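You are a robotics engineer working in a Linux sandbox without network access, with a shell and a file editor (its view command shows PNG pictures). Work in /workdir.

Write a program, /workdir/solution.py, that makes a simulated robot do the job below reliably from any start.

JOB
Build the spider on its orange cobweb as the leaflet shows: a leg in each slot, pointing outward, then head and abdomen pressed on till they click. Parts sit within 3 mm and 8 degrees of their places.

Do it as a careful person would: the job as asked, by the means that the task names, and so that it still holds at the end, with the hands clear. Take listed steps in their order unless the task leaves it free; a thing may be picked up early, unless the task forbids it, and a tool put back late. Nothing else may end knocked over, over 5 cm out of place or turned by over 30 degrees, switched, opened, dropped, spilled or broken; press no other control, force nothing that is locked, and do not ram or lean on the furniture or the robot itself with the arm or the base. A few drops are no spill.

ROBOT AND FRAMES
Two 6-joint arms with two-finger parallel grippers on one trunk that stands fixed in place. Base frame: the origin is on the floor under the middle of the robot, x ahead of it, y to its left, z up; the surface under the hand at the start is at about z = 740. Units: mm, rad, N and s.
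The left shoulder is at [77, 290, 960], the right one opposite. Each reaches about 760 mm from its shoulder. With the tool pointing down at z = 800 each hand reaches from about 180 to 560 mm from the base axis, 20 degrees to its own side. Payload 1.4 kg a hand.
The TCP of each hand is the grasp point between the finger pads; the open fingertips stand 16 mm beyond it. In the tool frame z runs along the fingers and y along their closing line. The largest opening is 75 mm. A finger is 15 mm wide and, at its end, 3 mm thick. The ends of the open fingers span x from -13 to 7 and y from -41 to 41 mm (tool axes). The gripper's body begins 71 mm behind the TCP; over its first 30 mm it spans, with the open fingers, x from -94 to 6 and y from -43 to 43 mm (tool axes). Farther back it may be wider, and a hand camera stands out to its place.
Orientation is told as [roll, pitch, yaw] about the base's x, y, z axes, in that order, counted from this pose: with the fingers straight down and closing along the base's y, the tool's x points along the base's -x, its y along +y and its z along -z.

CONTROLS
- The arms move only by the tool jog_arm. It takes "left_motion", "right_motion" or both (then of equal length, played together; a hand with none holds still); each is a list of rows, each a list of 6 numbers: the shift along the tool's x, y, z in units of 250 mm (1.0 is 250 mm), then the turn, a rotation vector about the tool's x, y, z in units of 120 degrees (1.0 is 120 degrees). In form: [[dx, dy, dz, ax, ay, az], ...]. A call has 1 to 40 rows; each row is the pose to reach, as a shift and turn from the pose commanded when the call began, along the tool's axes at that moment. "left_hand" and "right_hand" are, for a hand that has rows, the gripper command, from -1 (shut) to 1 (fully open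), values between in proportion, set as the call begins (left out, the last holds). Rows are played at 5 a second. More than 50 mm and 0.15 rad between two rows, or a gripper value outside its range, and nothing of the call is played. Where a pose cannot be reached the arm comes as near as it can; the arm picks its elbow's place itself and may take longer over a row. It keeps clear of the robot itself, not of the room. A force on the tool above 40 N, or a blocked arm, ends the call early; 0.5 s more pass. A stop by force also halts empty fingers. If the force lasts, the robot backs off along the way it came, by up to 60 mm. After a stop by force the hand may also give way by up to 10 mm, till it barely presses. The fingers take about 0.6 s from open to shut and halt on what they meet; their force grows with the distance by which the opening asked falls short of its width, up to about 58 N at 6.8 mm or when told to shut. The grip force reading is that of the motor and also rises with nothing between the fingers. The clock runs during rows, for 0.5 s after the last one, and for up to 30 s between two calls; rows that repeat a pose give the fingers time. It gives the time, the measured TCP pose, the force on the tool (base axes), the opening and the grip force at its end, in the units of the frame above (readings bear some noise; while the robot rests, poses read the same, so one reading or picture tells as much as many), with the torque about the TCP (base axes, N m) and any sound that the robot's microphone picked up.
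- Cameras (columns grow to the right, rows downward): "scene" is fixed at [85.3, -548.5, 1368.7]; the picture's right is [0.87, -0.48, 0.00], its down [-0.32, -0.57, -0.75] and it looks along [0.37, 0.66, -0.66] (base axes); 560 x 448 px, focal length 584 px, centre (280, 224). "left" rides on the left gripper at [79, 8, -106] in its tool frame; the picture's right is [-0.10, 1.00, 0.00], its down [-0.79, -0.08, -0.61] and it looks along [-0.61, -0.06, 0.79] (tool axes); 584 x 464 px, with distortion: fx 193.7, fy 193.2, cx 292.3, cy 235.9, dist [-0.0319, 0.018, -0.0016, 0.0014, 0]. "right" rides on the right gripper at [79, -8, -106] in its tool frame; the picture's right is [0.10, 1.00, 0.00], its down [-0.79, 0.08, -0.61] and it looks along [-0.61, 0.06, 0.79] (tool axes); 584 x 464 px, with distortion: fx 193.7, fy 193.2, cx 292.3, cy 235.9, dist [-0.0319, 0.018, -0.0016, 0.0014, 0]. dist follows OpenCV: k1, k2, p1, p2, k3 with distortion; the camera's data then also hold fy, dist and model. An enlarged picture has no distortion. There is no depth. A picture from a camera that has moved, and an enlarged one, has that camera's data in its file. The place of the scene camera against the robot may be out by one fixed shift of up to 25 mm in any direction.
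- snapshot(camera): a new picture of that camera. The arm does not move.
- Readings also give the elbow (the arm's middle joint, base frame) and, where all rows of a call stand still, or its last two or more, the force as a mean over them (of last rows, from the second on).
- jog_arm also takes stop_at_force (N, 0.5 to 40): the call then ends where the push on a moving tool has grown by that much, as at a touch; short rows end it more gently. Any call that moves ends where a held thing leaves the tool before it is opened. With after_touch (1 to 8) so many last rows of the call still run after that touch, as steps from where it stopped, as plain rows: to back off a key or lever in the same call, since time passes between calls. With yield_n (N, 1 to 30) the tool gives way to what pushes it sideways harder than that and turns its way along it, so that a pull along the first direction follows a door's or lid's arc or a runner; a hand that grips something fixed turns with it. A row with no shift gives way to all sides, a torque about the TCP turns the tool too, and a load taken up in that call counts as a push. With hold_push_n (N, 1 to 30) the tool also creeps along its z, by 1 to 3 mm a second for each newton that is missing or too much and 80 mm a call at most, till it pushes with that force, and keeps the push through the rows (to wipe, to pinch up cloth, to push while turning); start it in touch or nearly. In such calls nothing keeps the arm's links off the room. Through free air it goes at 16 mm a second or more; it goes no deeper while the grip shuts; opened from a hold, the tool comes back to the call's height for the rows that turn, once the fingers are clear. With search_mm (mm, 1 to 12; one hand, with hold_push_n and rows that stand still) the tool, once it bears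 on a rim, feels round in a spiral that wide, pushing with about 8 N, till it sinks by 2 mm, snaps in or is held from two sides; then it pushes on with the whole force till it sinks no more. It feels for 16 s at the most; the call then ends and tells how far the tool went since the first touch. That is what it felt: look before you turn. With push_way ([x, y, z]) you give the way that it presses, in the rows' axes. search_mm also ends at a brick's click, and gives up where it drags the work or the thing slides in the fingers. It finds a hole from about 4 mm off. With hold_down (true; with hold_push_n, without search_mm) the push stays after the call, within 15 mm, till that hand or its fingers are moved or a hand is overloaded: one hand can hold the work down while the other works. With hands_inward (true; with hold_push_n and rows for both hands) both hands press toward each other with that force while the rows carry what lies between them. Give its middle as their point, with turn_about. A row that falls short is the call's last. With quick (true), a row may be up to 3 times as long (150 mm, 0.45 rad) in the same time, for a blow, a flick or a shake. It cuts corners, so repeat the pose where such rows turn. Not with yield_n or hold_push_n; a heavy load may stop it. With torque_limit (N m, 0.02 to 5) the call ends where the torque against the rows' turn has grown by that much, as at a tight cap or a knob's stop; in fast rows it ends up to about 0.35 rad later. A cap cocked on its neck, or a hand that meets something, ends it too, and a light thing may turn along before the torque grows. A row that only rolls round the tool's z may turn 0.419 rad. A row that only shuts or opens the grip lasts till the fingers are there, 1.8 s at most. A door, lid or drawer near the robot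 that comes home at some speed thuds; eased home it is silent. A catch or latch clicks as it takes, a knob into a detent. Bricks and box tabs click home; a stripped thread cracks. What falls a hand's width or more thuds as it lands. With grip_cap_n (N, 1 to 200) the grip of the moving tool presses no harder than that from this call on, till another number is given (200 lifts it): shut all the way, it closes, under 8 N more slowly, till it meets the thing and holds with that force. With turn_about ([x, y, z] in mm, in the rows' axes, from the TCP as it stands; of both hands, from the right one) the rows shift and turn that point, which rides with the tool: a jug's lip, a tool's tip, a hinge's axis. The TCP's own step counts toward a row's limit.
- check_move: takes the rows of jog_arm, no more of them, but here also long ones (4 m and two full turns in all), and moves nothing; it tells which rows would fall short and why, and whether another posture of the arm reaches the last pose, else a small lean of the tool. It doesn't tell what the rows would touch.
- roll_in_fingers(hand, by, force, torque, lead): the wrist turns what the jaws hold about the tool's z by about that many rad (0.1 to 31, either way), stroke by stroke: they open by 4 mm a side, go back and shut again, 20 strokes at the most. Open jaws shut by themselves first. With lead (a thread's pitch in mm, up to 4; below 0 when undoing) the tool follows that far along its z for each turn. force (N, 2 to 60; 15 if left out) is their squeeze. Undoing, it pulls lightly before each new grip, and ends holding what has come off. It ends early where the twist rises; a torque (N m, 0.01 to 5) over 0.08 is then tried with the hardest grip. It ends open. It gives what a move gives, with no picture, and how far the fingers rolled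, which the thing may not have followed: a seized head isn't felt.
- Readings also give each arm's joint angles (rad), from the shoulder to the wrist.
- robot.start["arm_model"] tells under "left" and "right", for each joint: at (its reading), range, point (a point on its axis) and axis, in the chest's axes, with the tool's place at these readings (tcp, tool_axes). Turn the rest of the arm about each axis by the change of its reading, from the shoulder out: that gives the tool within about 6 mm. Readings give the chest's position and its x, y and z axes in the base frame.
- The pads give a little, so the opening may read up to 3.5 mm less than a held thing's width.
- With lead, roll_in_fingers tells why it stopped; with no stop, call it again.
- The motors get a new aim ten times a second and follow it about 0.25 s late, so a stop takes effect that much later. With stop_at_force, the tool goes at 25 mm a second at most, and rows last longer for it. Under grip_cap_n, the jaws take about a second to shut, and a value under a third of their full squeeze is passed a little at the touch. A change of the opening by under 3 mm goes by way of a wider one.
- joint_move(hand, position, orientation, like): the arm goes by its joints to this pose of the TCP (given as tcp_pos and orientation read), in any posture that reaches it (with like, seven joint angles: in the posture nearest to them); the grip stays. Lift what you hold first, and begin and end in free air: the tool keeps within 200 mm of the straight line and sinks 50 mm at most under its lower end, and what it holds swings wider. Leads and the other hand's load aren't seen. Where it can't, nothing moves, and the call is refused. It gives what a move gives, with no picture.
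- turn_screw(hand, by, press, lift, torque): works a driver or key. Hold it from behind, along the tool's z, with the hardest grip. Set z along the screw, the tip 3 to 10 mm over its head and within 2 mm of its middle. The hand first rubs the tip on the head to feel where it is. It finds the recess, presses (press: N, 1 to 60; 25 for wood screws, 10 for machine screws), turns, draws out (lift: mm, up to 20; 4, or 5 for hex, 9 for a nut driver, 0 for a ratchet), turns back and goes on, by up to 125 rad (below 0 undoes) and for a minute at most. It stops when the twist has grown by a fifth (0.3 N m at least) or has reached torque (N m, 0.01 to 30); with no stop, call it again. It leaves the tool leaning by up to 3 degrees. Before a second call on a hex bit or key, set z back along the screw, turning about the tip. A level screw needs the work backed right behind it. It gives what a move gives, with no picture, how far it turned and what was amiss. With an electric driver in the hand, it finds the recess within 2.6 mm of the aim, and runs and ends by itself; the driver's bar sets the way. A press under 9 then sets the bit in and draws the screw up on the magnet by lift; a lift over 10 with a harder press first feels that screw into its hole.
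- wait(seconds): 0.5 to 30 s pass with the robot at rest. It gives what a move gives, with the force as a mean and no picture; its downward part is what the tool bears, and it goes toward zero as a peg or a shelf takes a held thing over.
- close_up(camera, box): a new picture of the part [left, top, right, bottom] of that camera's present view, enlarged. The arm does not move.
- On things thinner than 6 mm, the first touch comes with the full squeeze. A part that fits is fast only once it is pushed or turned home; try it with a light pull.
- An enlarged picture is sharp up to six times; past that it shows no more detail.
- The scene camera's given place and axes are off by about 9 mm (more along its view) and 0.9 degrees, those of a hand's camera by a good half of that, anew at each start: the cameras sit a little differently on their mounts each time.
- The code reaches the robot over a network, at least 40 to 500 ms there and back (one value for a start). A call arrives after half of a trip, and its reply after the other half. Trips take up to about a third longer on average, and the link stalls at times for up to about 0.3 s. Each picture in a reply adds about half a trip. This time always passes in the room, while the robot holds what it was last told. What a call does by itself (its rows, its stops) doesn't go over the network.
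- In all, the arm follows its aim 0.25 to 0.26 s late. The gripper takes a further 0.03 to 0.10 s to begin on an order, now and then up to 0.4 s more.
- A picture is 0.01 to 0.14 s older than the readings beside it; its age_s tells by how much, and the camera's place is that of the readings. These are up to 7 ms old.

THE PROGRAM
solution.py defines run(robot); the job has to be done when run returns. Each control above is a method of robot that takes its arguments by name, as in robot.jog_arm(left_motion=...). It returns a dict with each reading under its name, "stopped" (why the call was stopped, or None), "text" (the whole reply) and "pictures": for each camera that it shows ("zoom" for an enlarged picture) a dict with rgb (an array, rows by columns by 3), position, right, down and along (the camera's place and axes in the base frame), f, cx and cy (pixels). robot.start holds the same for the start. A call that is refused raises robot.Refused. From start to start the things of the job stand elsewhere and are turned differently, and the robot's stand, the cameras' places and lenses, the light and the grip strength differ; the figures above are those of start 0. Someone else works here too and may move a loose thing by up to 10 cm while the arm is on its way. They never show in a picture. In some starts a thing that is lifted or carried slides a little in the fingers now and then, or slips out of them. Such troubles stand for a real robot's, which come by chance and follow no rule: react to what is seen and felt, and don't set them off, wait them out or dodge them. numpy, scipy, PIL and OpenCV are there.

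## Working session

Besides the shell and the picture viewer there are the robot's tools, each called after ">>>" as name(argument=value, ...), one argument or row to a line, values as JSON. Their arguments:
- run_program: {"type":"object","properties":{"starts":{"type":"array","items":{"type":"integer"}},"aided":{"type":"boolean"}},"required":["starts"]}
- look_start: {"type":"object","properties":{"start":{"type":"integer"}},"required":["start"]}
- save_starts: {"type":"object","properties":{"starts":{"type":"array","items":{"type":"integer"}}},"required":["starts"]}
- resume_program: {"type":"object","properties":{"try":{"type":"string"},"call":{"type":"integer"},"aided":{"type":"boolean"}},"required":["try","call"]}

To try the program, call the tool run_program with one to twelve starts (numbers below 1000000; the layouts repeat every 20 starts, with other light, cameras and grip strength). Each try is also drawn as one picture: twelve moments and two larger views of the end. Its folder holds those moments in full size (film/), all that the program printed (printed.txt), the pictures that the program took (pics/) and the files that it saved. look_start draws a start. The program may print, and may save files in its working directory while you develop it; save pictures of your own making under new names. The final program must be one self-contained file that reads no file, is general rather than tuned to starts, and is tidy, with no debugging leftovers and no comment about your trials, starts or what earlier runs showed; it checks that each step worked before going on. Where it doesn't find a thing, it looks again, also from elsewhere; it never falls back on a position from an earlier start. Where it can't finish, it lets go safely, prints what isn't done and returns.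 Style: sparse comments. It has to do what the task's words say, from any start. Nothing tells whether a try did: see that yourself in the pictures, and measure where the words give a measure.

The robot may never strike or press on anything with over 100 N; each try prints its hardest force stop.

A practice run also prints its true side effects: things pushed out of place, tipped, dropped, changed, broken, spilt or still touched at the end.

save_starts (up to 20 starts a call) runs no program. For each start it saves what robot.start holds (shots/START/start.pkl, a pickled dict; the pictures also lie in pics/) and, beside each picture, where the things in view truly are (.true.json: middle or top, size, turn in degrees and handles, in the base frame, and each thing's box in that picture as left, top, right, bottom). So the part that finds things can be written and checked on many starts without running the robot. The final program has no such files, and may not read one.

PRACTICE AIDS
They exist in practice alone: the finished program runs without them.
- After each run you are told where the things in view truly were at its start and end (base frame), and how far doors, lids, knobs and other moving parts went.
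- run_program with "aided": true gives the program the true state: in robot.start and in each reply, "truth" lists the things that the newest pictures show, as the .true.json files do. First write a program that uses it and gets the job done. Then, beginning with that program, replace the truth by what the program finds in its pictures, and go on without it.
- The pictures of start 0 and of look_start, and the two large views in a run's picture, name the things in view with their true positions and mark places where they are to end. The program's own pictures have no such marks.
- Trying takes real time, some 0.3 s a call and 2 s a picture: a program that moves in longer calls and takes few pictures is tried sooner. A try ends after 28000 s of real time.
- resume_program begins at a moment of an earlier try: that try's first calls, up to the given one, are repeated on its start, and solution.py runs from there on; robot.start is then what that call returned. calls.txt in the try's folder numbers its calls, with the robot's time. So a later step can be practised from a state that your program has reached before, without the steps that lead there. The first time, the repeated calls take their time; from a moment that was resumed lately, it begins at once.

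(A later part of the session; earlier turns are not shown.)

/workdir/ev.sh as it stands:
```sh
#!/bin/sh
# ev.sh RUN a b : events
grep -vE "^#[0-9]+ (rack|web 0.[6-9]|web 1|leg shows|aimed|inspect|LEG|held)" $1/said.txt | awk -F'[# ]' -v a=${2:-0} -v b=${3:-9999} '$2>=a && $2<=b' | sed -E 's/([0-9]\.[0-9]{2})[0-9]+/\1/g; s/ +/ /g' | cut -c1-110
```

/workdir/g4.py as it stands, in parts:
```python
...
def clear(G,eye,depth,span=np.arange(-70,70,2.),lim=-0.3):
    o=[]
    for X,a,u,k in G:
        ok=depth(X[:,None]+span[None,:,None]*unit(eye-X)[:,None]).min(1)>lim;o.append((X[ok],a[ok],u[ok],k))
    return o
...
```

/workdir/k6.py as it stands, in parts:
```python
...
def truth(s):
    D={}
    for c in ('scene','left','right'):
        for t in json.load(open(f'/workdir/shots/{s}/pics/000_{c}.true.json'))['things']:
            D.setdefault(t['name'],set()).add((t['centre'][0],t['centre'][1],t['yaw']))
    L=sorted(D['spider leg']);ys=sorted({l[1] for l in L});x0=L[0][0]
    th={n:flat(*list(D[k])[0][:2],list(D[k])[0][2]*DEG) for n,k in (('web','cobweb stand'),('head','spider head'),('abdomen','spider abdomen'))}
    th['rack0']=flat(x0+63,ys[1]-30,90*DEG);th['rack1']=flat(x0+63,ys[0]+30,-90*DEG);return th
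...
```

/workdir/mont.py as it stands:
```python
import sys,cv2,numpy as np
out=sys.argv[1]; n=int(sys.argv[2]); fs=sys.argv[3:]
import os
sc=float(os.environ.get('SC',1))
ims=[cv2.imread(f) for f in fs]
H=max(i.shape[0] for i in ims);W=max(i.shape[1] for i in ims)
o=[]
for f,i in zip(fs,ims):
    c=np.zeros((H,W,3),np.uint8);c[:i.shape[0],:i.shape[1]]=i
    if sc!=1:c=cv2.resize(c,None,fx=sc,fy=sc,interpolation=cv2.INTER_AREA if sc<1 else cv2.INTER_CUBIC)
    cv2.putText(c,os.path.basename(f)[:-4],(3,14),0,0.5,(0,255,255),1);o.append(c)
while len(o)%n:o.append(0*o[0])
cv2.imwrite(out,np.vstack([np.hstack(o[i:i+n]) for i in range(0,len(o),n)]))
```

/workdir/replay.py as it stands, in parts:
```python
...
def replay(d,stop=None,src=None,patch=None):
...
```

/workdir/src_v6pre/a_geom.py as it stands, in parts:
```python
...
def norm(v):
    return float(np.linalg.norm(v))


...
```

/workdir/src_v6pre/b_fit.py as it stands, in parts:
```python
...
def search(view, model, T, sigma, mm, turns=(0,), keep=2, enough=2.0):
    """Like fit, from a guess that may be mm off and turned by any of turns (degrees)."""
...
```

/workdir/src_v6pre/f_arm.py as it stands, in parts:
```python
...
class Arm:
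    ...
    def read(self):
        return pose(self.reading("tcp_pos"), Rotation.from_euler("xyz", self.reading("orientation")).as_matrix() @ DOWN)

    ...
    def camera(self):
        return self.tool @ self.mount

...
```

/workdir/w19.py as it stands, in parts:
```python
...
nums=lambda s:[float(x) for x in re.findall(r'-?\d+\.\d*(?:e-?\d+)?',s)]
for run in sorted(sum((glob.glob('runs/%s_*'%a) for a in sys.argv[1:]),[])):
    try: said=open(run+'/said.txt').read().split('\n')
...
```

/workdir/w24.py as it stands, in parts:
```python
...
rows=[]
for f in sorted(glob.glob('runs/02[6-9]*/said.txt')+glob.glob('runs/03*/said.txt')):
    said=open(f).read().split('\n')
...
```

>>> run_program(
  starts=[0,15,16],
)

```text
start 0: the program ran to its end; ended at 451 s after 217 calls; force stops 0; side effects: none; picture: runs/034_start0/film.png
truly, at the start (base frame, mm): cobweb stand middle [388.0, -3.0, 760.0], turned -93.0 degrees; spider leg middle [338.0, 154.0, 772.0], turned 90.0 degrees; spider leg middle [380.0, 154.0, 772.0], turned 90.0 degrees; spider leg middle [422.0, 154.0, 772.0], turned 90.0 degrees; spider leg middle [464.0, 154.0, 772.0], turned 90.0 degrees; spider leg middle [338.0, -190.0, 772.0], turned -90.0 degrees; spider leg middle [380.0, -190.0, 772.0], turned -90.0 degrees; spider leg middle [422.0, -190.0, 772.0], turned -90.0 degrees; spider leg middle [464.0, -190.0, 772.0], turned -90.0 degrees; spider head middle [263.0, 145.0, 753.0], turned 0.0 degrees; spider abdomen middle [223.0, -85.0, 761.0], turned 91.0 degrees; backbone middle [351.0, -338.0, 758.0], turned -70.0 degrees; leg bone middle [464.0, -331.0, 767.0], turned 180.0 degrees; ribcage middle [271.0, -358.0, 765.0], turned -98.0 degrees; leg bone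 middle [464.0, -369.0, 767.0], turned 180.0 degrees; grinning skull middle [352.0, -428.0, 773.0], turned -105.0 degrees
truly, at the end (base frame, mm): cobweb stand middle [388.0, -3.0, 760.0], turned -93.0 degrees; spider leg middle [338.0, 154.0, 772.0], turned 90.0 degrees; spider leg middle [380.0, 154.0, 772.0], turned 90.0 degrees; spider leg middle [422.0, 154.0, 772.0], turned 90.0 degrees; spider leg middle [464.0, 154.0, 772.0], turned 90.0 degrees; spider leg middle [338.0, -190.0, 772.0], turned -90.0 degrees; spider leg middle [380.0, -190.0, 772.0], turned -90.0 degrees; spider leg middle [422.0, -190.0, 772.0], turned -90.0 degrees; spider leg middle [464.0, -190.0, 772.0], turned -90.0 degrees; spider head middle [263.0, 145.0, 753.0], turned 0.0 degrees; spider abdomen middle [264.0, -110.0, 761.0], turned 171.0 degrees; ribcage middle [271.0, -358.0, 765.0], turned -98.0 degrees; grinning skull middle [352.0, -428.0, 773.0], turned -105.0 degrees; pelvis middle [266.0, -458.0, 753.0], turned -80.0 degrees; backbone middle [351.0, -338.0, 758.0], turned -70.0 degrees; leg bone middle [464.0, -369.0, 767.0], turned 180.0 degrees
Setback: found no way to move the abdomen
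Setback: could not find: abdomen
Setback: 'abdomen'
Setback: found no way to move the abdomen
calls 217 pics 124 cpu 83

start 15: the program ran to its end; ended at 391 s after 136 calls; force stops 0; side effects: sp belly on the floor; picture: runs/034_start15/film.png
truly, at the start (base frame, mm): cobweb stand middle [476.0, -7.0, 760.0], turned -87.0 degrees; spider leg middle [438.0, 154.0, 772.0], turned 90.0 degrees; spider leg middle [480.0, 154.0, 772.0], turned 90.0 degrees; spider leg middle [522.0, 154.0, 772.0], turned 90.0 degrees; spider leg middle [564.0, 154.0, 772.0], turned 90.0 degrees; spider leg middle [438.0, -190.0, 772.0], turned -90.0 degrees; spider leg middle [480.0, -190.0, 772.0], turned -90.0 degrees; spider leg middle [522.0, -190.0, 772.0], turned -90.0 degrees; spider leg middle [564.0, -190.0, 772.0], turned -90.0 degrees; spider head middle [291.0, 86.0, 753.0], turned 9.0 degrees; spider abdomen middle [318.0, -40.0, 761.0], turned 169.0 degrees; pelvis middle [366.0, -458.0, 753.0], turned -80.0 degrees; ribcage middle [371.0, -358.0, 765.0], turned -98.0 degrees; grinning skull middle [452.0, -428.0, 773.0], turned -105.0 degrees; backbone middle [451.0, -338.0, 758.0], turned -70.0 degrees; graveyard plinth middle [501.0, -593.0, 771.0], turned -90.0 degrees
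truly, at the end (base frame, mm): cobweb stand middle [476.0, -7.0, 760.0], turned -87.0 degrees; spider leg middle [438.0, 154.0, 772.0], turned 90.0 degrees; spider leg middle [480.0, 154.0, 772.0], turned 90.0 degrees; spider leg middle [522.0, 154.0, 772.0], turned 90.0 degrees; spider leg middle [564.0, 154.0, 772.0], turned 90.0 degrees; spider leg middle [438.0, -190.0, 772.0], turned -90.0 degrees; spider leg middle [480.0, -190.0, 772.0], turned -90.0 degrees; spider leg middle [522.0, -190.0, 772.0], turned -90.0 degrees; spider leg middle [564.0, -190.0, 772.0], turned -90.0 degrees; spider head middle [291.0, 86.0, 753.0], turned 9.0 degrees; spider abdomen middle [341.0, -6.0, 21.0], turned -92.0 degrees; ribcage middle [371.0, -358.0, 765.0], turned -98.0 degrees; pelvis middle [366.0, -458.0, 753.0], turned -80.0 degrees; grinning skull middle [452.0, -428.0, 773.0], turned -105.0 degrees; backbone middle [451.0, -338.0, 758.0], turned -70.0 degrees; leg bone middle [564.0, -369.0, 767.0], turned 180.0 degrees
Setback: the abdomen is not where it was
Setback: could not find: abdomen
Setback: 'abdomen'
Setback: could not find: abdomen
Setback: 'abdomen'
Setback: could not find: abdomen
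Setback: 'abdomen'
calls 136 pics 50 cpu 54

start 16: the program ran to its end; ended at 197 s after 77 calls; force stops 0; side effects: none; picture: runs/034_start16/film.png
truly, at the start (base frame, mm): cobweb stand middle [526.0, 36.0, 760.0], turned 10.0 degrees; spider leg middle [388.0, 204.0, 772.0], turned 90.0 degrees; spider leg middle [430.0, 204.0, 772.0], turned 90.0 degrees; spider leg middle [472.0, 204.0, 772.0], turned 90.0 degrees; spider leg middle [514.0, 204.0, 772.0], turned 90.0 degrees; spider leg middle [388.0, -140.0, 772.0], turned -90.0 degrees; spider leg middle [430.0, -140.0, 772.0], turned -90.0 degrees; spider leg middle [472.0, -140.0, 772.0], turned -90.0 degrees; spider leg middle [514.0, -140.0, 772.0], turned -90.0 degrees; spider head middle [342.0, 85.0, 753.0], turned 58.0 degrees; spider abdomen middle [283.0, -119.0, 761.0], turned 1.0 degrees; ribcage middle [321.0, -308.0, 765.0], turned -98.0 degrees; backbone middle [401.0, -288.0, 758.0], turned -70.0 degrees; leg bone middle [514.0, -281.0, 767.0], turned 180.0 degrees; grinning skull middle [402.0, -378.0, 773.0], turned -105.0 degrees; leg bone middle [514.0, -319.0, 767.0], turned -180.0 degrees
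truly, at the end (base frame, mm): cobweb stand middle [526.0, 36.0, 760.0], turned 10.0 degrees; spider leg middle [388.0, 204.0, 772.0], turned 90.0 degrees; spider leg middle [430.0, 204.0, 772.0], turned 90.0 degrees; spider leg middle [472.0, 204.0, 772.0], turned 90.0 degrees; spider leg middle [514.0, 204.0, 772.0], turned 90.0 degrees; spider leg middle [388.0, -140.0, 772.0], turned -90.0 degrees; spider leg middle [430.0, -140.0, 772.0], turned -90.0 degrees; spider leg middle [472.0, -140.0, 772.0], turned -90.0 degrees; spider leg middle [514.0, -140.0, 772.0], turned -90.0 degrees; spider head middle [342.0, 85.0, 753.0], turned 58.0 degrees; spider abdomen middle [317.0, -9.0, 761.0], turned 14.0 degrees; ribcage middle [321.0, -308.0, 765.0], turned -98.0 degrees; pelvis middle [316.0, -408.0, 753.0], turned -80.0 degrees; grinning skull middle [402.0, -378.0, 773.0], turned -105.0 degrees; backbone middle [401.0, -288.0, 758.0], turned -70.0 degrees; leg bone middle [514.0, -319.0, 767.0], turned -180.0 degrees
Setback: found no way to move the abdomen
calls 77 pics 28 cpu 18
```

```bash
cd /workdir; for s in 0 15 16; do echo == $s; ./ev.sh runs/034_start$s | grep -v "^ \|^Trace\|^Key\|^$"; done; cat src/d_find.py
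```

```text
== 0
#64 web(388.1 -4.7 0.0 y-94.0 t0.0) rack0(403.3 120.6 0.0 y89.2 t0.0) rack1(401.2 -162.1 0.0 y-90.6 t0.0) head
#64 TROUBLE found no way to move the abdomen 
#112 TROUBLE could not find: abdomen 
#112 TROUBLE 'abdomen' Traceback (most recent call last):
#157 TROUBLE found no way to move the abdomen 
#201 CARRY abdomen right (224.0 -85.1 0.0 y90.3 t0.0) (262.3 -113.7 0.0 y170.3 t0.0) 15
#205 abdomen 0.93 167 [-2.57 3.9 -1.67 1. 0.04 -0.08]
#209 in hand 0.86 131 [ 0.17 -0.12 0.92 0.02 -0.09 0.31] 48.1
#212 set down (261.9 -113.7 -0.8 y170.2 t0.3) 7.2 48.1
#216 abdomen 0.88 158 [-0.35 -0.16 -0.5 0.56 0.11 -0.01]
== 15
#29 web(473.7 1.3 0.0 y-85.8 t0.0) rack0(495.4 132.0 0.0 y90.9 t0.0) rack1(501.1 -150.8 0.0 y-89.1 t0.0) head(
#29 CARRY abdomen left (317.4 -32.2 0.0 y170.7 t0.0) (222.0 -36.0 0.0 y169.0 t0.0) 15
#33 abdomen 0.79 142 [ 5.4 2.79 -1.7 0.09 -0.31 -0.89]
#37 in hand 0.93 150 [ 0.64 0.3 0.82 0.13 -0.89 0.14] 60.4
#41 set down (222.4 -37.0 -20.7 y169.0 t0.2) 5.3 60.4
#45 abdomen 0.06 11 [ 7.83 4.49 -0. -0.04 0.01 14.46]
#45 TROUBLE the abdomen is not where it was 
#75 TROUBLE could not find: abdomen 
#75 TROUBLE 'abdomen' Traceback (most recent call last):
#105 TROUBLE could not find: abdomen 
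#105 TROUBLE 'abdomen' Traceback (most recent call last):
#135 TROUBLE could not find: abdomen 
#135 TROUBLE 'abdomen' Traceback (most recent call last):
== 16
#25 web(534.7 17.9 0.0 y7.0 t0.0) rack0(466.6 158.6 0.0 y87.0 t0.0) rack1(452.8 -126.0 0.0 y-93.0 t0.0) head(3
#25 TROUBLE found no way to move the abdomen 
#28 CARRY abdomen right (286.8 -129.6 0.0 y-1.6 t0.0) (319.7 -50.2 0.0 y-1.6 t0.0) 0
#32 abdomen 0.75 135 [-4.76 1.4 -3.26 -0.25 0.54 0.11]
#36 in hand 0.88 121 [-0.15 -0.37 1.7 0.14 -0.1 0.11] 48.3
#39 set down (321.1 -50.5 -3.0 y-1.8 t0.1) 3.6 48.3
#43 abdomen 0.79 142 [ 0.46 -0.95 -3.02 -0.12 0.28 -0.11]
#43 CARRY abdomen left (321.5 -51.5 0.0 y-1.9 t0.0) (225.0 60.0 0.0 y10.0 t0.0) 15
#47 abdomen 0.83 149 [-1.29 2.02 -1.34 -0.51 0.56 0.09]
#51 in hand 0.92 147 [ 1.13 -0.36 0.87 -0.76 0.83 0.35] 60.4
#54 set down (225.0 58.3 -2.2 y10.0 t0.4) 6.7 60.4
#58 abdomen 0.83 148 [ 0.37 -0.74 -0.79 0.33 1.29 0.28]
#61 CARRY abdomen right (229.1 61.0 0.0 y10.7 t0.0) (319.7 -20.2 0.0 y10.7 t0.0) 10
#65 abdomen 0.90 161 [-7.53 -3.69 -2.59 0.08 0.77 -0.85]
#69 in hand 0.88 144 [-1.44 0.22 -0.3 0.13 0.53 -0.15] 60.5
#72 set down (318.8 -20.1 -3.4 y10.6 t0.4) 4.8 60.5
#76 abdomen 0.84 151 [ 0.43 -0.61 -3.39 -0.08 0.48 -0. ]


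# ---------------------------------------------------------------- finding things anywhere in a picture

CELL = 3.0
FIELD = lattice(np.arange(90, 790, CELL), np.arange(-450, 450, CELL), (TABLE,)).reshape(234, 300, 3)


def colour_at(view, T, X, test):
    """A colour test at those model points that show in the picture."""
    Y = apply(T, X)
    uv = view.project(Y)
    ok = view.inside(uv) & (Y[:, 2] > 20)
    return test(view.sample(uv[ok])) if ok.any() else np.zeros(0)


def scan(view, camera, template, turns=(0,), keep=3, floor=0.3):
    """Places on the table that best match template, a list of (image, model points, weight)."""
    plans, rim = {}, 34

    def plan(k, z):
        if (k, z) not in plans:
            Y = apply(inv(camera), FIELD + z * EZ)
            uv = view.project(Y).astype(np.float32)
            seen = view.inside(uv) & (Y[..., 2] > 20)
            plans[k, z] = cv2.remap(np.float32(template[k][0]), uv, None, cv2.INTER_LINEAR) * seen
        return plans[k, z]

    rows, columns = FIELD.shape[0] - 2 * rim, FIELD.shape[1] - 2 * rim
    score = np.zeros((len(turns), rows, columns), np.float32)
    for layer, turn in zip(score, turns):
        for k, (_, X, weight) in enumerate(template):
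            for x, y, z in X @ rot(EZ * turn).T:
                i, j = rim + int(round(x / CELL)), rim + int(round(y / CELL))
                layer += np.float32(weight / len(X)) * plan(k, 6 * round(z / 6))[i:i + rows, j:j + columns]
    cells, found = FIELD[rim:-rim, rim:-rim], []
    while len(found) < keep and score.max() > floor:
        t, i, j = np.unravel_index(np.argmax(score), score.shape)
        found.append(inv(camera) @ flat(*cells[i, j, :2], turns[t]))
        score[:, np.linalg.norm(cells - cells[i, j], axis=-1) < 50] = 0
    return found


def darkness(view, size):
    """How much darker each pixel is than the surroundings, for things up to size pixels wide."""
    level = cv2.GaussianBlur(bright(view.rgb), (0, 0), 0.7)
    around = cv2.morphologyEx(level, cv2.MORPH_CLOSE, np.ones((size, size), np.uint8))
    return ramp(level / (around + 1), 0.75, 0.5)


def on_table(camera, r, slack=25):
    T = camera @ r.T
    return abs(T[2, 3] - TABLE) < slack and tilt(T) < 8 * DEG


def pixels(view, T, mm):
    return [int(np.clip(r * view.f[0] / norm(T[:3, 3]), 3, 60)) for r in mm]


def settle_web(view, T, sigma):
    """Fits the outline, then the threads; the heading is right but for a multiple of 30 degrees."""
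    T = fit(view, web_outline, T, sigma, reaches=pixels(view, T, (22, 14, 8, 4))).T
    turns = [T @ flat(0, 0, a * DEG, 0) for a in range(-15, 15, 3)]
    reach = min(12, *pixels(view, T, (3,)))
    S = max((fit(view, web_model, S, sigma, reaches=(reach,)) for S in turns), key=lambda r: r.hits).T
    return fit(view, web_model, S, sigma, reaches=(reach, reach, 4, 3, 3))


def post_side(view, T):
    spot = np.vstack([circle(r, POST, 8) for r in (3, 8)]) + POST_Y * EY
    turns = [T @ flat(0, 0, k * 30 * DEG, 0) for k in range(12)]
    score = np.array([colour_at(view, S, spot, lambda c: purple(c) - 0.5 * orange(c)).sum() / len(spot)
                      - behind_body(spot - POST_Y * EY + apply(inv(T) @ S, POST_Y * EY) + 12 * EZ, inv(T)[:3, 3]).mean()
                      for S in turns])
    best, second = np.argsort(-score)[:2]
    return turns[best] if score[best] > 0.35 and score[best] > score[second] + 0.3 else None


def spot_web(view, camera):
    return scan(view, camera, [(purple(view.rgb), np.vstack([circle(8, DISC, 4), circle(28, 18, 12)]), 0.5),
                               (orange(view.rgb), np.vstack([circle(70, 0, 12), circle(86, 0, 12)]), 0.5)], floor=0.45)


def spot_racks(view, camera):
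    thin, spine = darkness(view, 15), beads(np.array([HIP + 0.3 * (KNEE - HIP), KNEE, ANKLE, FOOT]), 14)
    legs = np.vstack([spine + y * EY for y in BERTHS])
    gaps = np.vstack([spine[::2] + y * EY for y in (-84, -42, 0, 42, 84)])
    bar = lattice((-3,), (-73, -42, 0, 42, 73), (18,))
    return scan(view, camera, [(thin, legs, 0.8), (thin, gaps, -0.6), (wood(view.rgb), bar, 0.2)],
                np.arange(0, 360, 6) * DEG, keep=4, floor=0.4)


def spot_head(view, camera):
    skin, web = purple(view.rgb), orange(view.rgb) * (1 - wood(view.rgb))
    return scan(view, camera, [(skin + lime(view.rgb), circle(16, 12, 12), 0.6), (skin, circle(7, 12, 6), 0.4),
                               (skin, circle(34, 12, 16), -1.0), (web, circle(40, 12, 16), -0.4)], floor=0.4)


def spot_abdomen(view, camera):
    dark = darkness(view, 71)
    spots = orange(view.rgb) * (1 - wood(view.rgb))
    return scan(view, camera, [(dark, np.vstack([circle(9, 18, 6), circle(19, 18, 12)]), 1.0),
                               (spots, lattice((-6, 0, 6), (-6, 0, 6), (42,)), 0.4),
                               (dark, circle(46, 18, 16), -0.7)], keep=4, floor=0.4)


def face_points(name, eye):
    if name == "head":
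        return [V[::9] * 0.5 + V.mean(0) * 0.5 + n for V, n in EYES if n @ unit(eye - V[0]) > 0.1], lime
    return [S * 0.7 + S.mean(0) * 0.3 for S, n in SPOTS if n @ unit(eye - S[0]) > 0.2], orange


MODELS = {"head": head_model, "abdomen": abdomen_model}


def settle_part(view, name, T, sigma, mm=14):
    """Fits head or abdomen, whichever way it faces."""
    model = MODELS[name]
    rim = lambda eye: [g for g in model(eye) if g[3] in ("dusky", "black")]
    S = search(view, rim, T, sigma, mm).T
    S = fit(view, rim, S, sigma, T, pixels(view, T, (6, 3, 1))).T
    turns = [S @ flat(0, 0, a * DEG, 0) for a in range(0, 360, 6)]
    score = []
    for S in turns:
        patches, test = face_points(name, inv(S)[:3, 3])
        score.append(sum((colour_at(view, S, X, test) - 0.4).sum() / len(X) for X in patches))
    score = np.array(score)
    tops = [k for k in np.argsort(-score) if score[k] >= max(score[k - 1], score[(k + 1) % len(turns)])][:3]
    fits = [fit(view, model, turns[k], sigma, reaches=pixels(view, T, (5, 4, 2, 1, 0, 0))) for k in {0, *tops}]
    return max(fits, key=lambda r: r.hits)


# ---------------------------------------------------------------- finding a fallen leg in several pictures

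VOXEL = 3.5
BONES = beads(np.array([[0, 0, 11], [0, 0, 22], KNEE, ANKLE, FOOT]), 7) - KNEE


def ink(view):
    """Where the picture shows something thin, dark and colourless."""
    c = cv2.GaussianBlur(view.rgb, (0, 0), 0.7)
    level, size = bright(c), 2 * int(view.f[0] / 25) + 1
    around = cv2.morphologyEx(level, cv2.MORPH_CLOSE, np.ones((size, size), np.uint8)) + 1
    return ramp(level / around, 0.75, 0.5) * ramp((level - c.min(-1)) / around, 0.3, 0.18)


def carve(shots, known, low, high):
    """For each voxel: how black it looks in all the shots where nothing known lies in line with it."""
    grid = np.stack(np.meshgrid(*[np.arange(a, b, VOXEL) for a, b in zip(low, high)], indexing="ij"), -1)
    sums = np.zeros(grid.shape[:3] + (2,))
    for view, camera in shots:
        free, K = np.float32(view.mask == 0), apply(inv(camera), known)
        for uv, z in zip(view.project(K), np.maximum(K[:, 2], 50)):
            cv2.circle(free, np.clip(uv, -99, 999).round().astype(int).tolist(), int(3 * view.f[0] / z + 1), 0, -1)
        uv = np.float32(view.project(apply(inv(camera), grid))).reshape(len(grid), -1, 2)
        layers = np.float32(np.dstack([ink(view) * free, free]) * (1 if view.dist is None else 0.5))
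        sums += cv2.remap(layers, uv, None, cv2.INTER_LINEAR).reshape(sums.shape)
    return grid, sums[..., 0] / (sums[..., 1] + 0.6)


def leg_guesses(grid, black, rng):
    """Poses that lay a leg's spine through black voxels, the best first."""
    def score(p, R, volume, X=BONES):
        i = (p[:, None] + X @ R.swapaxes(1, 2) - grid[0, 0, 0]) / VOXEL
        return map_coordinates(volume, np.moveaxis(i, -1, 0), order=1).mean(1)

    blurred = gaussian_filter(black ** 2, 1.0)
    p = rng.choice(grid[black > 0.5], 200000)
    R = Rotation.from_quat(rng.normal(size=(len(p), 4))).as_matrix()
    top = np.argsort(-score(p, R, blurred, BONES[::3]))[:600]
    p, R = p[top], R[top]
    for volume, sizes in ((blurred, np.geomspace(4, 1.5, 40)), (black, np.geomspace(2, 0.5, 40))):
        best = score(p, R, volume)
        for size in sizes:
            q = p + rng.normal(0, size / 2, p.shape)
            S = R @ Rotation.from_rotvec(rng.normal(0, size / 50, p.shape)).as_matrix()
            new = score(q, S, volume)
            up = new > best
            p[up], R[up], best[up] = q[up], S[up], new[up]
    guesses, floor = [], 0.75 * best.max()
    while len(guesses) < 12 and best.max() > floor:
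        k = np.argmax(best)
        guesses += [pose(p[k], R[k] @ rot(EZ * flip)) @ pose(-KNEE) for flip in (0, np.pi)]
        best[(np.linalg.norm(p - p[k], axis=1) < 12) & (np.linalg.norm(R - R[k], axis=(1, 2)) < 0.5)] = 0
    return guesses


def fit_shots(shots, model, T, doubts=(3, 1.5)):
    """One pose in the base frame that fits several pictures, each given with its camera's pose."""
    for mm in doubts:
        cov, hits, count = np.diag(spread(mm, 1.5 * mm) ** 2), 0, 0
        for view, camera in sorted(shots, key=lambda shot: shot[0].f[0]):
            S = inv(camera) @ T
            r = fit(view, model, S, cov + np.diag(spread(0.7, 0.3) ** 2), reaches=pixels(view, S, (mm, 0)))
            if r.cov is not None:
                T, cov, hits, count = camera @ r.T, r.cov, hits + r.hits, count + r.count
    return Fit(T, hits, count)


def trace_leg(shots, known, area):
    """A leg, lying any way, that explains black in the shots which the known things do not."""
    grid, black = carve(shots, known, np.r_[area[0] - (50, 90), TABLE], np.r_[area[1] + 90, TABLE + 85])
    rng = np.random.default_rng(0)
    for _ in range(5):
        guesses = leg_guesses(grid, black, rng) if black.max() > 0.5 else []
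        if not guesses:
            break
        r = max((fit_shots(shots, leg_model, T) for T in guesses), key=lambda r: r.hits)
        if r.share > 0.45 and r.hits > 250:
            return r.T
        black[np.linalg.norm(grid - apply(guesses[0], LEG_MIDDLE), axis=-1) < 25] = 0
        black[cKDTree(apply(guesses[0], BONES + KNEE)).query(grid, distance_upper_bound=9)[0] < 9] = 0
    return None
```

View /workdir/runs/034_start15/film.png

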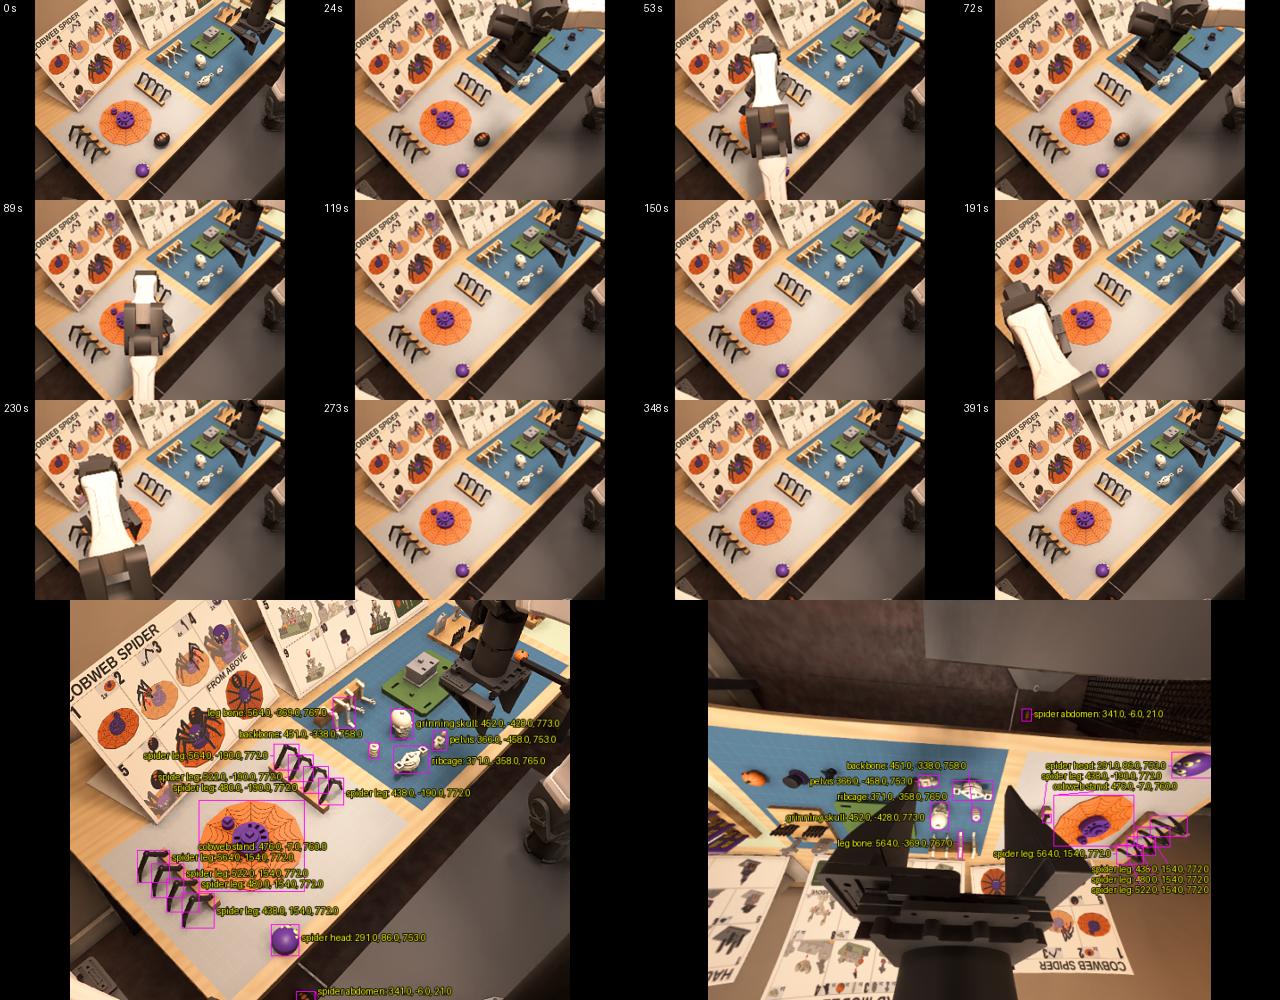

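```bash
cd /workdir; cat > w25.py <<'EOF'
import sys
from replay import *
d=sys.argv[1]
def patch(G):
    fp=G['Scout'].find_part;sp=G['settle_part']
    def find_part(self,arm,view,name):
        if name=='abdomen':
            print('#',len(G['LOG']),arm.name,[(arm.camera@T)[:2,3].round().tolist() for T in G['spot_abdomen'](view,arm.camera)],self.link.robot.file[-14:])
        fp(self,arm,view,name)
    def settle(view,name,T,sigma,mm=14):
        r=sp(view,name,T,sigma,mm)
        if name=='abdomen': print('    settle %.2f'%r.share,end='')
        return r
    G['Scout'].find_part=find_part;G['settle_part']=settle
replay(d,stop=int(sys.argv[2]),patch=patch)
EOF
python3 w25.py runs/034_start0 113 | sed 's/#/\n#/' | grep -v '^$'
```

```text
# 24 left [[222.0, -84.0], [393.0, 3.0], [636.0, 75.0], [678.0, -48.0]] s/031_zoom.png
    settle 0.37    settle 0.15    settle 0.30    settle 0.36    settle 0.17
# 29 right [[666.0, -165.0], [234.0, -90.0], [630.0, 117.0], [390.0, -9.0]] /038_right.png
    settle 0.23    settle 0.99    settle 0.12    settle 0.46    settle 0.33
# 34 left [[216.0, -81.0], [642.0, -60.0], [378.0, 18.0], [225.0, 261.0]] s/045_left.png
    settle 0.69    settle 0.20    settle 0.48    settle 0.21    settle 0.21
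# 39 right [[225.0, -81.0], [660.0, -165.0], [378.0, -27.0], [438.0, -9.0]] /052_right.png
    settle 0.64    settle 0.08    settle 0.29
# 43 left [[687.0, -264.0], [678.0, -60.0], [621.0, 78.0], [393.0, 3.0]] s/057_left.png
    settle 0.33    settle 0.16    settle 0.36    settle 0.16    settle 0.32    settle 0.21
# 49 right [[624.0, 123.0], [663.0, -165.0], [672.0, -222.0], [429.0, -6.0]] /065_right.png
    settle 0.52    settle 0.27    settle 0.26    settle 0.35    settle 0.18
# 54 left [[219.0, -75.0], [384.0, -24.0], [393.0, 27.0], [285.0, 261.0]] s/072_left.png
    settle 0.45    settle 0.21    settle 0.21
# 58 right [[231.0, -93.0], [387.0, 18.0], [684.0, 9.0], [645.0, -168.0]] /077_right.png
    settle 0.51    settle 0.20    settle 0.57    settle 0.28    settle 0.22
# 63 left [[219.0, -78.0], [402.0, -15.0], [234.0, 267.0], [267.0, 159.0]] s/083_left.png
    settle 0.36    settle 0.67Setback: found no way to move the abdomen
# 66 left [[213.0, -84.0], [393.0, 3.0], [636.0, 72.0], [678.0, -51.0]] s/086_left.png
    settle 0.56    settle 0.16    settle 0.29    settle 0.37    settle 0.16
# 71 right [[669.0, -165.0], [234.0, -90.0], [387.0, -6.0], [636.0, 117.0]] /092_right.png
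    settle 0.21    settle 0.99    settle 0.13    settle 0.48    settle 0.33
# 76 left [[216.0, -81.0], [642.0, -63.0], [375.0, 18.0], [225.0, 261.0]] s/098_left.png
    settle 0.69    settle 0.15    settle 0.52    settle 0.20    settle 0.20
# 81 right [[225.0, -81.0], [660.0, -168.0], [387.0, -15.0], [441.0, -9.0]] /104_right.png
    settle 0.63    settle 0.17    settle 0.26
# 85 left [[672.0, -54.0], [687.0, -258.0], [621.0, 78.0], [384.0, -3.0]] s/109_left.png
    settle 0.36    settle 0.15    settle 0.33    settle 0.16    settle 0.32    settle 0.27
# 91 right [[627.0, 126.0], [663.0, -165.0], [672.0, -219.0], [411.0, 249.0]] /116_right.png
    settle 0.48    settle 0.26    settle 0.34    settle 0.14    settle 0.28    settle 0.19
# 96 left [[228.0, -75.0], [387.0, -24.0], [393.0, 27.0], [594.0, -324.0]] s/122_left.png
    settle 0.53    settle 0.23    settle 0.68    settle 0.07
# 101 right [[231.0, -90.0], [684.0, 9.0], [387.0, 18.0], [645.0, -168.0]] /128_right.png
    settle 0.49    settle 0.15    settle 0.56    settle 0.16    settle 0.23
# 106 left [[219.0, -75.0], [399.0, -15.0], [234.0, 267.0], [264.0, 159.0]] s/133_left.png
    settle 0.40    settle 0.24    settle 0.15
# 110 right [[213.0, -90.0], [393.0, 15.0], [204.0, 225.0], [669.0, -159.0]] /138_right.png
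    settle 0.94    settle 0.20    settle 0.22    settle 0.37    settle 0.19Setback: could not find: abdomen
Setback: 'abdomen'
calls 113 pics 67 cpu 48
```

```bash
cd /workdir; ls runs/034_start0/pics/*.png | sed -n 28,62p | xargs -n1 basename | tr '\n' ' '; python3 mont.py m1.png 3 $(python3 replay.py pic runs/034_start0 29 30 34 35 39 40)
```

```text
057_left.png 058_zoom.png 059_zoom.png 061_zoom.png 065_right.png 066_zoom.png 067_zoom.png 072_left.png 073_zoom.png 077_right.png 078_zoom.png 079_zoom.png 083_left.png 084_zoom.png 086_left.png 087_zoom.png 088_zoom.png 092_right.png 093_zoom.png 094_zoom.png 098_left.png 099_zoom.png 100_zoom.png 104_right.png 105_zoom.png 109_left.png 110_zoom.png 111_zoom.png 112_zoom.png 116_right.png 117_zoom.png 118_zoom.png 122_left.png 123_zoom.png 124_zoom.png 
```

View /workdir/m1.png

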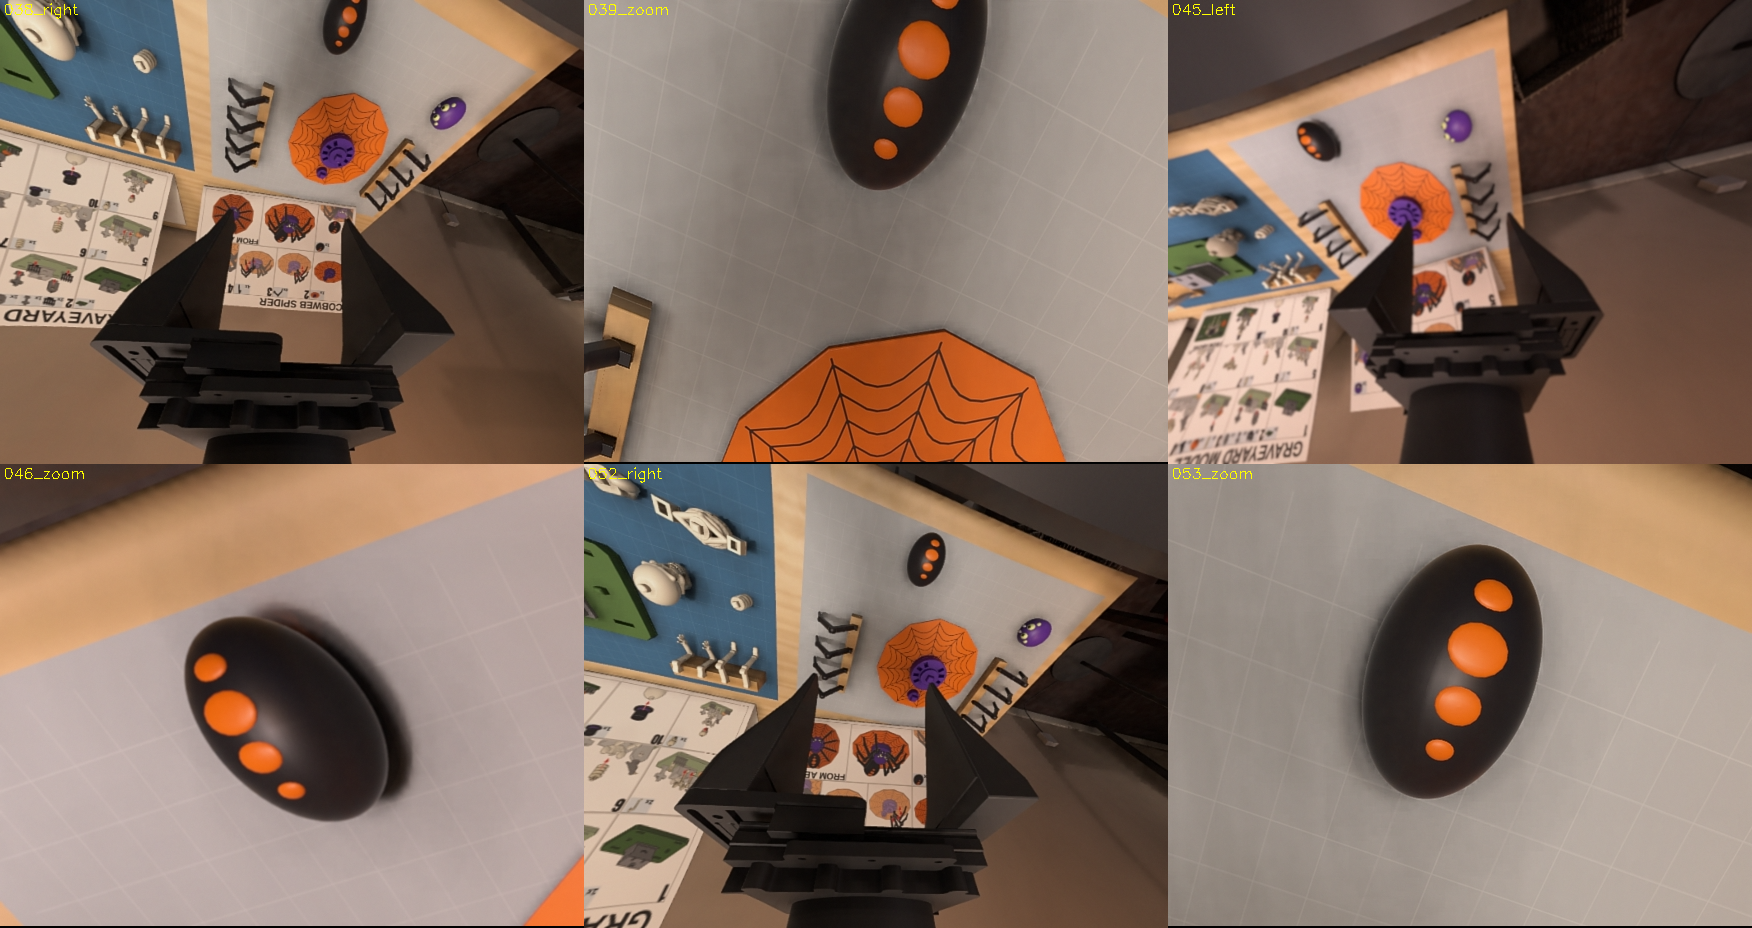

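```bash
cd /workdir; sed -n 1,231p src/b_fit.py
```

```text
# ---------------------------------------------------------------- fitting outlines to pictures

def camera_pose(pic):
    u, _, v = np.linalg.svd(np.array([pic["right"], pic["down"], pic["along"]], float).T)
    return pose(pic["position"], u @ v)


class View:
    def __init__(self, pic, gain=1.0):
        self.rgb = np.asarray(pic["rgb"], np.float32) * np.float32(gain)
        self.h, self.w = self.rgb.shape[:2]
        self.f = np.array([pic["f"], pic.get("fy", pic["f"])], float)
        self.c = np.array([pic["cx"], pic["cy"]], float) - 0.5
        self.dist = np.array(pic["dist"], float) if pic.get("dist") is not None else None
        self.mask = None

    def project(self, X):
        X = np.asarray(X, float)
        p = X[..., :2] / np.maximum(X[..., 2:], 1.0)
        if self.dist is not None:
            k1, k2, p1, p2 = self.dist[:4]
            x, y = p[..., 0], p[..., 1]
            r2 = np.minimum(x * x + y * y, 6.0)
            g = 1 + k1 * r2 + k2 * r2 * r2
            p = np.stack([x * g + 2 * p1 * x * y + p2 * (r2 + 2 * x * x),
                          y * g + p1 * (r2 + 2 * y * y) + 2 * p2 * x * y], -1)
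        return p * self.f + self.c

    def rays(self, uv):
        uv = np.asarray(uv, float)
        X = np.concatenate([(uv - self.c) / self.f, np.ones(uv.shape[:-1] + (1,))], -1)
        for _ in range(0 if self.dist is None else 8):
            X[..., :2] += (uv - self.project(X)) / self.f
        return X

    def inside(self, uv, margin=2):
        ok = (uv >= margin).all(-1) & (uv[..., 0] < self.w - 1 - margin) & (uv[..., 1] < self.h - 1 - margin)
        if self.mask is not None:
            i = np.clip(np.round(uv), 0, [self.w - 1, self.h - 1]).astype(int)
            ok &= self.mask[i[..., 1], i[..., 0]] == 0
        return ok

    def sample(self, uv):
        m = np.asarray(uv, np.float32).reshape(len(uv), -1, 2)
        return cv2.remap(self.rgb, m, None, cv2.INTER_LINEAR).reshape(uv.shape[:-1] + (3,))


def bright(c):
    return np.maximum(np.maximum(c[..., 0], c[..., 1]), c[..., 2])


def orange(c):
    r, g, b = c[..., 0] + 3, c[..., 1], c[..., 2]
    return ramp(g / r, 0.74, 0.66) * ramp(b / r, 0.58, 0.48) * ramp(r, 45, 70) * ramp(g - b, 2, 10)


def purple(c):
    r, g, b = c[..., 0], c[..., 1] + 3, c[..., 2]
    return ramp(b / g, 1.2, 1.45) * ramp(r / g, 0.95, 1.1) * ramp(b, 25, 40)


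def lime(c):
    r, g, b = c[..., 0] + 3, c[..., 1] + 3, c[..., 2]
    return ramp(g / r, 0.74, 0.82) * ramp(b / g, 0.8, 0.66) * ramp(g, 45, 65)


def wood(c):
    r, g, b = c[..., 0] + 3, c[..., 1], c[..., 2]
    return ramp(b / r, 0.72, 0.62) * ramp(r, 50, 70) * ramp(g / r, 0.5, 0.58)


def slide(P, k):
    return np.roll(P, -k, 1)


def thread_line(P, scale):
    k = int(np.clip(round(0.9 * scale + 1), 2, 7))
    a, b = slide(P, -k), slide(P, k)
    red = gaussian_filter1d(P[..., 0], 0.2 * k, axis=1)
    dip = 1 - 2 * red / (a[..., 0] + b[..., 0] + 1)
    return dip * ramp(dip, 0.0, 0.06) * np.minimum(orange(a), orange(b)) * 2


def contrast_edge(within):
    def response(P, scale):
        d = np.linalg.norm(slide(P, -1) - slide(P, 1), axis=-1)
        a, b = slide(P, -3), slide(P, 3)
        return d / (bright(a) + bright(b) + 30) * 2 * within(a, b)
    return response


def blackness(a, b):
    return ramp(bright(a), 125, 95) * ramp(bright(b) / (bright(a) + 5), 1.1, 1.5)


def duskiness(a, b):
    inner, outer = (a[..., 2] + 2) / (a[..., 1] + 3), (b[..., 2] + 2) / (b[..., 1] + 3)
    return ramp(inner, 0.88, 1.05) * np.maximum(ramp(inner / outer, 1.04, 1.2), ramp(bright(b) / (bright(a) + 5), 1.3, 1.7))


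EDGES = {
    "thread": thread_line,
    "orange": contrast_edge(lambda a, b: orange(a) * (1 - orange(b))),
    "purple": contrast_edge(lambda a, b: purple(a) * (1 - purple(b))),
    "dusky": contrast_edge(duskiness),
    "lime": contrast_edge(lambda a, b: lime(a) * (1 - lime(b))),
    "wood": contrast_edge(lambda a, b: wood(a) * ramp(bright(b), 50, 70)),
    "black": contrast_edge(blackness),
    "any": contrast_edge(lambda a, b: 1.0),
}


def marks(X, along, out, kind):
    """Outline points with their direction along the edge and a direction across it, outward."""
    X = np.asarray(X, float).reshape(-1, 3)
    return X, np.broadcast_to(along, X.shape), np.broadcast_to(out, X.shape), kind


def segment(a, b, out, kind, gap=1.5, trim=0.5):
    a, b = np.asarray(a, float), np.asarray(b, float)
    n = norm(b - a)
    t = np.linspace(trim, n - trim, max(2, int(round(n / gap)))) / n
    return marks(a + t[:, None] * (b - a), (b - a) / n, np.asarray(out, float), kind)


def merged(groups):
    kinds = sorted({g[3] for g in groups})
    return [tuple(np.vstack([g[i] for g in groups if g[3] == k]) for i in range(3)) + (k,) for k in kinds]


def normals(view, T, X, along, out):
    uv = view.project(apply(T, X))
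    t = unit(view.project(apply(T, X + 0.1 * along)) - uv)
    n = np.stack([t[:, 1], -t[:, 0]], 1)
    flip = ((view.project(apply(T, X + 0.1 * out)) - uv) * n).sum(1) < 0
    return uv, np.where(flip[:, None], -n, n)


def responses(view, T, model, reach):
    """Edge strength along the normal of every outline point that lies in the picture."""
    got = []
    for X, along, out, kind in model(inv(T)[:3, 3]):
        uv, n = normals(view, T, X, along, out)
        depth = apply(T, X)[:, 2]
        ok = view.inside(uv, 4) & (depth > 20)
        if ok.sum() < 2:
            continue
        X, uv, n = X[ok], uv[ok], n[ok]
        s = np.arange(-reach - 8, reach + 9.0)
        line = uv[:, None] + s[None, :, None] * n[:, None]
        t = np.stack([-n[:, 1], n[:, 0]], 1)[:, None]
        P = (view.sample(line - t) + view.sample(line) + view.sample(line + t)) / 3
        R = EDGES[kind](gaussian_filter1d(P, 0.7, axis=1), view.f[0] / np.median(depth[ok]))
        got.append((X, uv, n, (np.maximum(R, 0) * view.inside(line))[:, 8:-8]))
    return [np.concatenate(g) for g in zip(*got)] if got else None


def peaks(R, reach):
    s = np.arange(-reach, reach + 1.0)
    top = (R >= slide(R, 1)) & (R > slide(R, -1))
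    top[:, [0, -1]] = False
    i = np.argmax(top * np.sqrt(R) * np.exp(-0.5 * (s / (0.7 * reach)) ** 2), 1).clip(1, 2 * reach - 1)
    row = np.arange(len(R))
    a, b, c = R[row, i - 1], R[row, i], R[row, i + 1]
    d = s[i] + np.clip(0.5 * (a - c) / np.minimum(a - 2 * b + c, -1e-6), -1, 1)
    return d, ramp(b, 0.03, 0.15) * top[row, i]


def slopes(view, T, X, n):
    base = view.project(apply(T, X))
    steps = np.diag([0.01] * 3 + [1e-4] * 3)
    return np.stack([((view.project(apply(T @ twist(e), X)) - base) * n).sum(1) / e.sum() for e in steps], 1)


class Fit:
    def __init__(self, T, hits=0.0, count=1, cov=None):
        self.T, self.hits, self.count, self.share, self.cov = T, hits, count, hits / max(count, 1), cov


def fit(view, model, T, sigma, prior=None, reaches=(12, 8, 5, 3, 3)):
    """Pose of model in the camera. sigma is the doubt of prior, along the model's own axes."""
    prior = T if prior is None else prior
    weight = np.linalg.inv(sigma) if np.ndim(sigma) == 2 else np.diag(sigma ** -2.0)
    for reach in reaches:
        got = responses(view, T, model, reach)
        if got is None:
            return Fit(T)
        X, uv, n, R = got
        d, w0 = peaks(R, reach)
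        J, off, x = slopes(view, T, X, n), untwist(inv(prior) @ T), np.zeros(6)
        trust = min(1.0, 60.0 / len(X)) / (0.2 * reach) ** 2
        for scale in np.geomspace(reach, max(0.25 * reach, 0.7), 6):
            w = w0 / (1 + ((d - J @ x) / scale) ** 2) ** 2 * trust
            H = J.T @ (J * w[:, None]) + weight
            x = np.linalg.solve(H, J.T @ (w * d) - weight @ off)
        T = T @ twist(x)
    return Fit(T, float((w0 * (np.abs(d - J @ x) < 1.0)).sum()), len(X), np.linalg.inv(H))


def sweep(view, model, T, reach, keep=3):
    """Poses, turned about the camera, at which the outline lies best on the picture's edges."""
    got = responses(view, T, model, int(1.5 * reach) + 2)
    if got is None:
        return [T]
    X, uv, n, R = got
    R = gaussian_filter1d(np.minimum(R, 0.25), 1.2 + reach / 25, axis=1)
    g = np.arange(-reach, reach + 1.0, max(1, reach // 20))
    shifts = np.stack(np.meshgrid(g, g), -1).reshape(-1, 2)
    pick = np.arange(len(X))[::max(1, len(X) // 300)]
    score = R[pick, np.round(shifts @ n[pick].T).astype(int) + R.shape[1] // 2].sum(1)
    middle, found = uv.mean(0), []
    for _ in range(keep):
        best = shifts[np.argmax(score)]
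        score[np.linalg.norm(shifts - best, axis=1) < max(5, reach / 4)] = -1
        a, b = unit(view.rays([middle, middle + best]))
        found.append(pose(R=rot(np.cross(a, b))) @ T)
    return found


def search(view, model, T, sigma, mm, turns=(0,), keep=2, enough=2.0):
    """Like fit, from a guess that may be mm off and turned by any of turns (degrees)."""
    reach = int(np.clip(mm * view.f[0] / max(norm(T[:3, 3]), 50), 4, 90))
    best = Fit(T)
    for turn in turns:
        for S in sweep(view, model, T @ flat(0, 0, turn * DEG, 0), reach, keep):
            best = max(best, fit(view, model, S, sigma, T), key=lambda r: r.hits)
            if best.share > enough:
                return best
    return best
```

```bash
cd /workdir; cat > w26.py <<'EOF'
# harvest settle_part calls on untouched parts
import sys,re,io,contextlib
from replay import *
from k6 import truth
out=[]
for d in sorted(sum((glob.glob('runs/%s_*'%a) for a in sys.argv[2:]),[])):
    s=int(d.split('start')[1])%20;th=truth(s)
    said=open(d+'/said.txt').read()
    m=re.search(r'#(\d+) (CARRY|LEG)',said);stop=int(m[1])
    def patch(G):
        fp=G['Scout'].find_part;sp=G['settle_part'];cur={}
        def find_part(self,arm,view,name):
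            cur.update(arm=arm,robot=self.link.robot,wide=self.link.robot.file,view=view);fp(self,arm,view,name);cur.clear()
        def settle(view,name,T,sigma,mm=14):
            r=sp(view,name,T,sigma,mm)
            if cur:
                cam=cur['arm'].camera;e=np.linalg.norm((cam@T-th[name])[:2,3])
                out.append(dict(d=d,name=name,T=T,cam=cam,true=th[name],e=e,share=r.share,zoom=view is not cur['view'],gain=cur['arm'].gain,
                     file=cur['robot'].file if view is not cur['view'] else cur['wide'],mask=np.packbits(view.mask>0),shape=view.mask.shape))
            return r
        G['Scout'].find_part=find_part;G['settle_part']=settle
    with contextlib.redirect_stdout(io.StringIO()): replay(d,stop=stop,patch=patch)
    print(d,len(out),flush=True)
pickle.dump(out,open(sys.argv[1],'wb'))
EOF
(python3 w26.py hp1.pkl 029 034 032 > hp1.log 2>&1 &) ; timeout 560 python3 w26.py hp2.pkl 033 028 | tail -3; sleep 5; tail -2 hp1.log
```

```text
runs/033_start78 145
runs/033_start79 149
runs/033_start80 196
runs/034_start15 306
runs/034_start16 312
```

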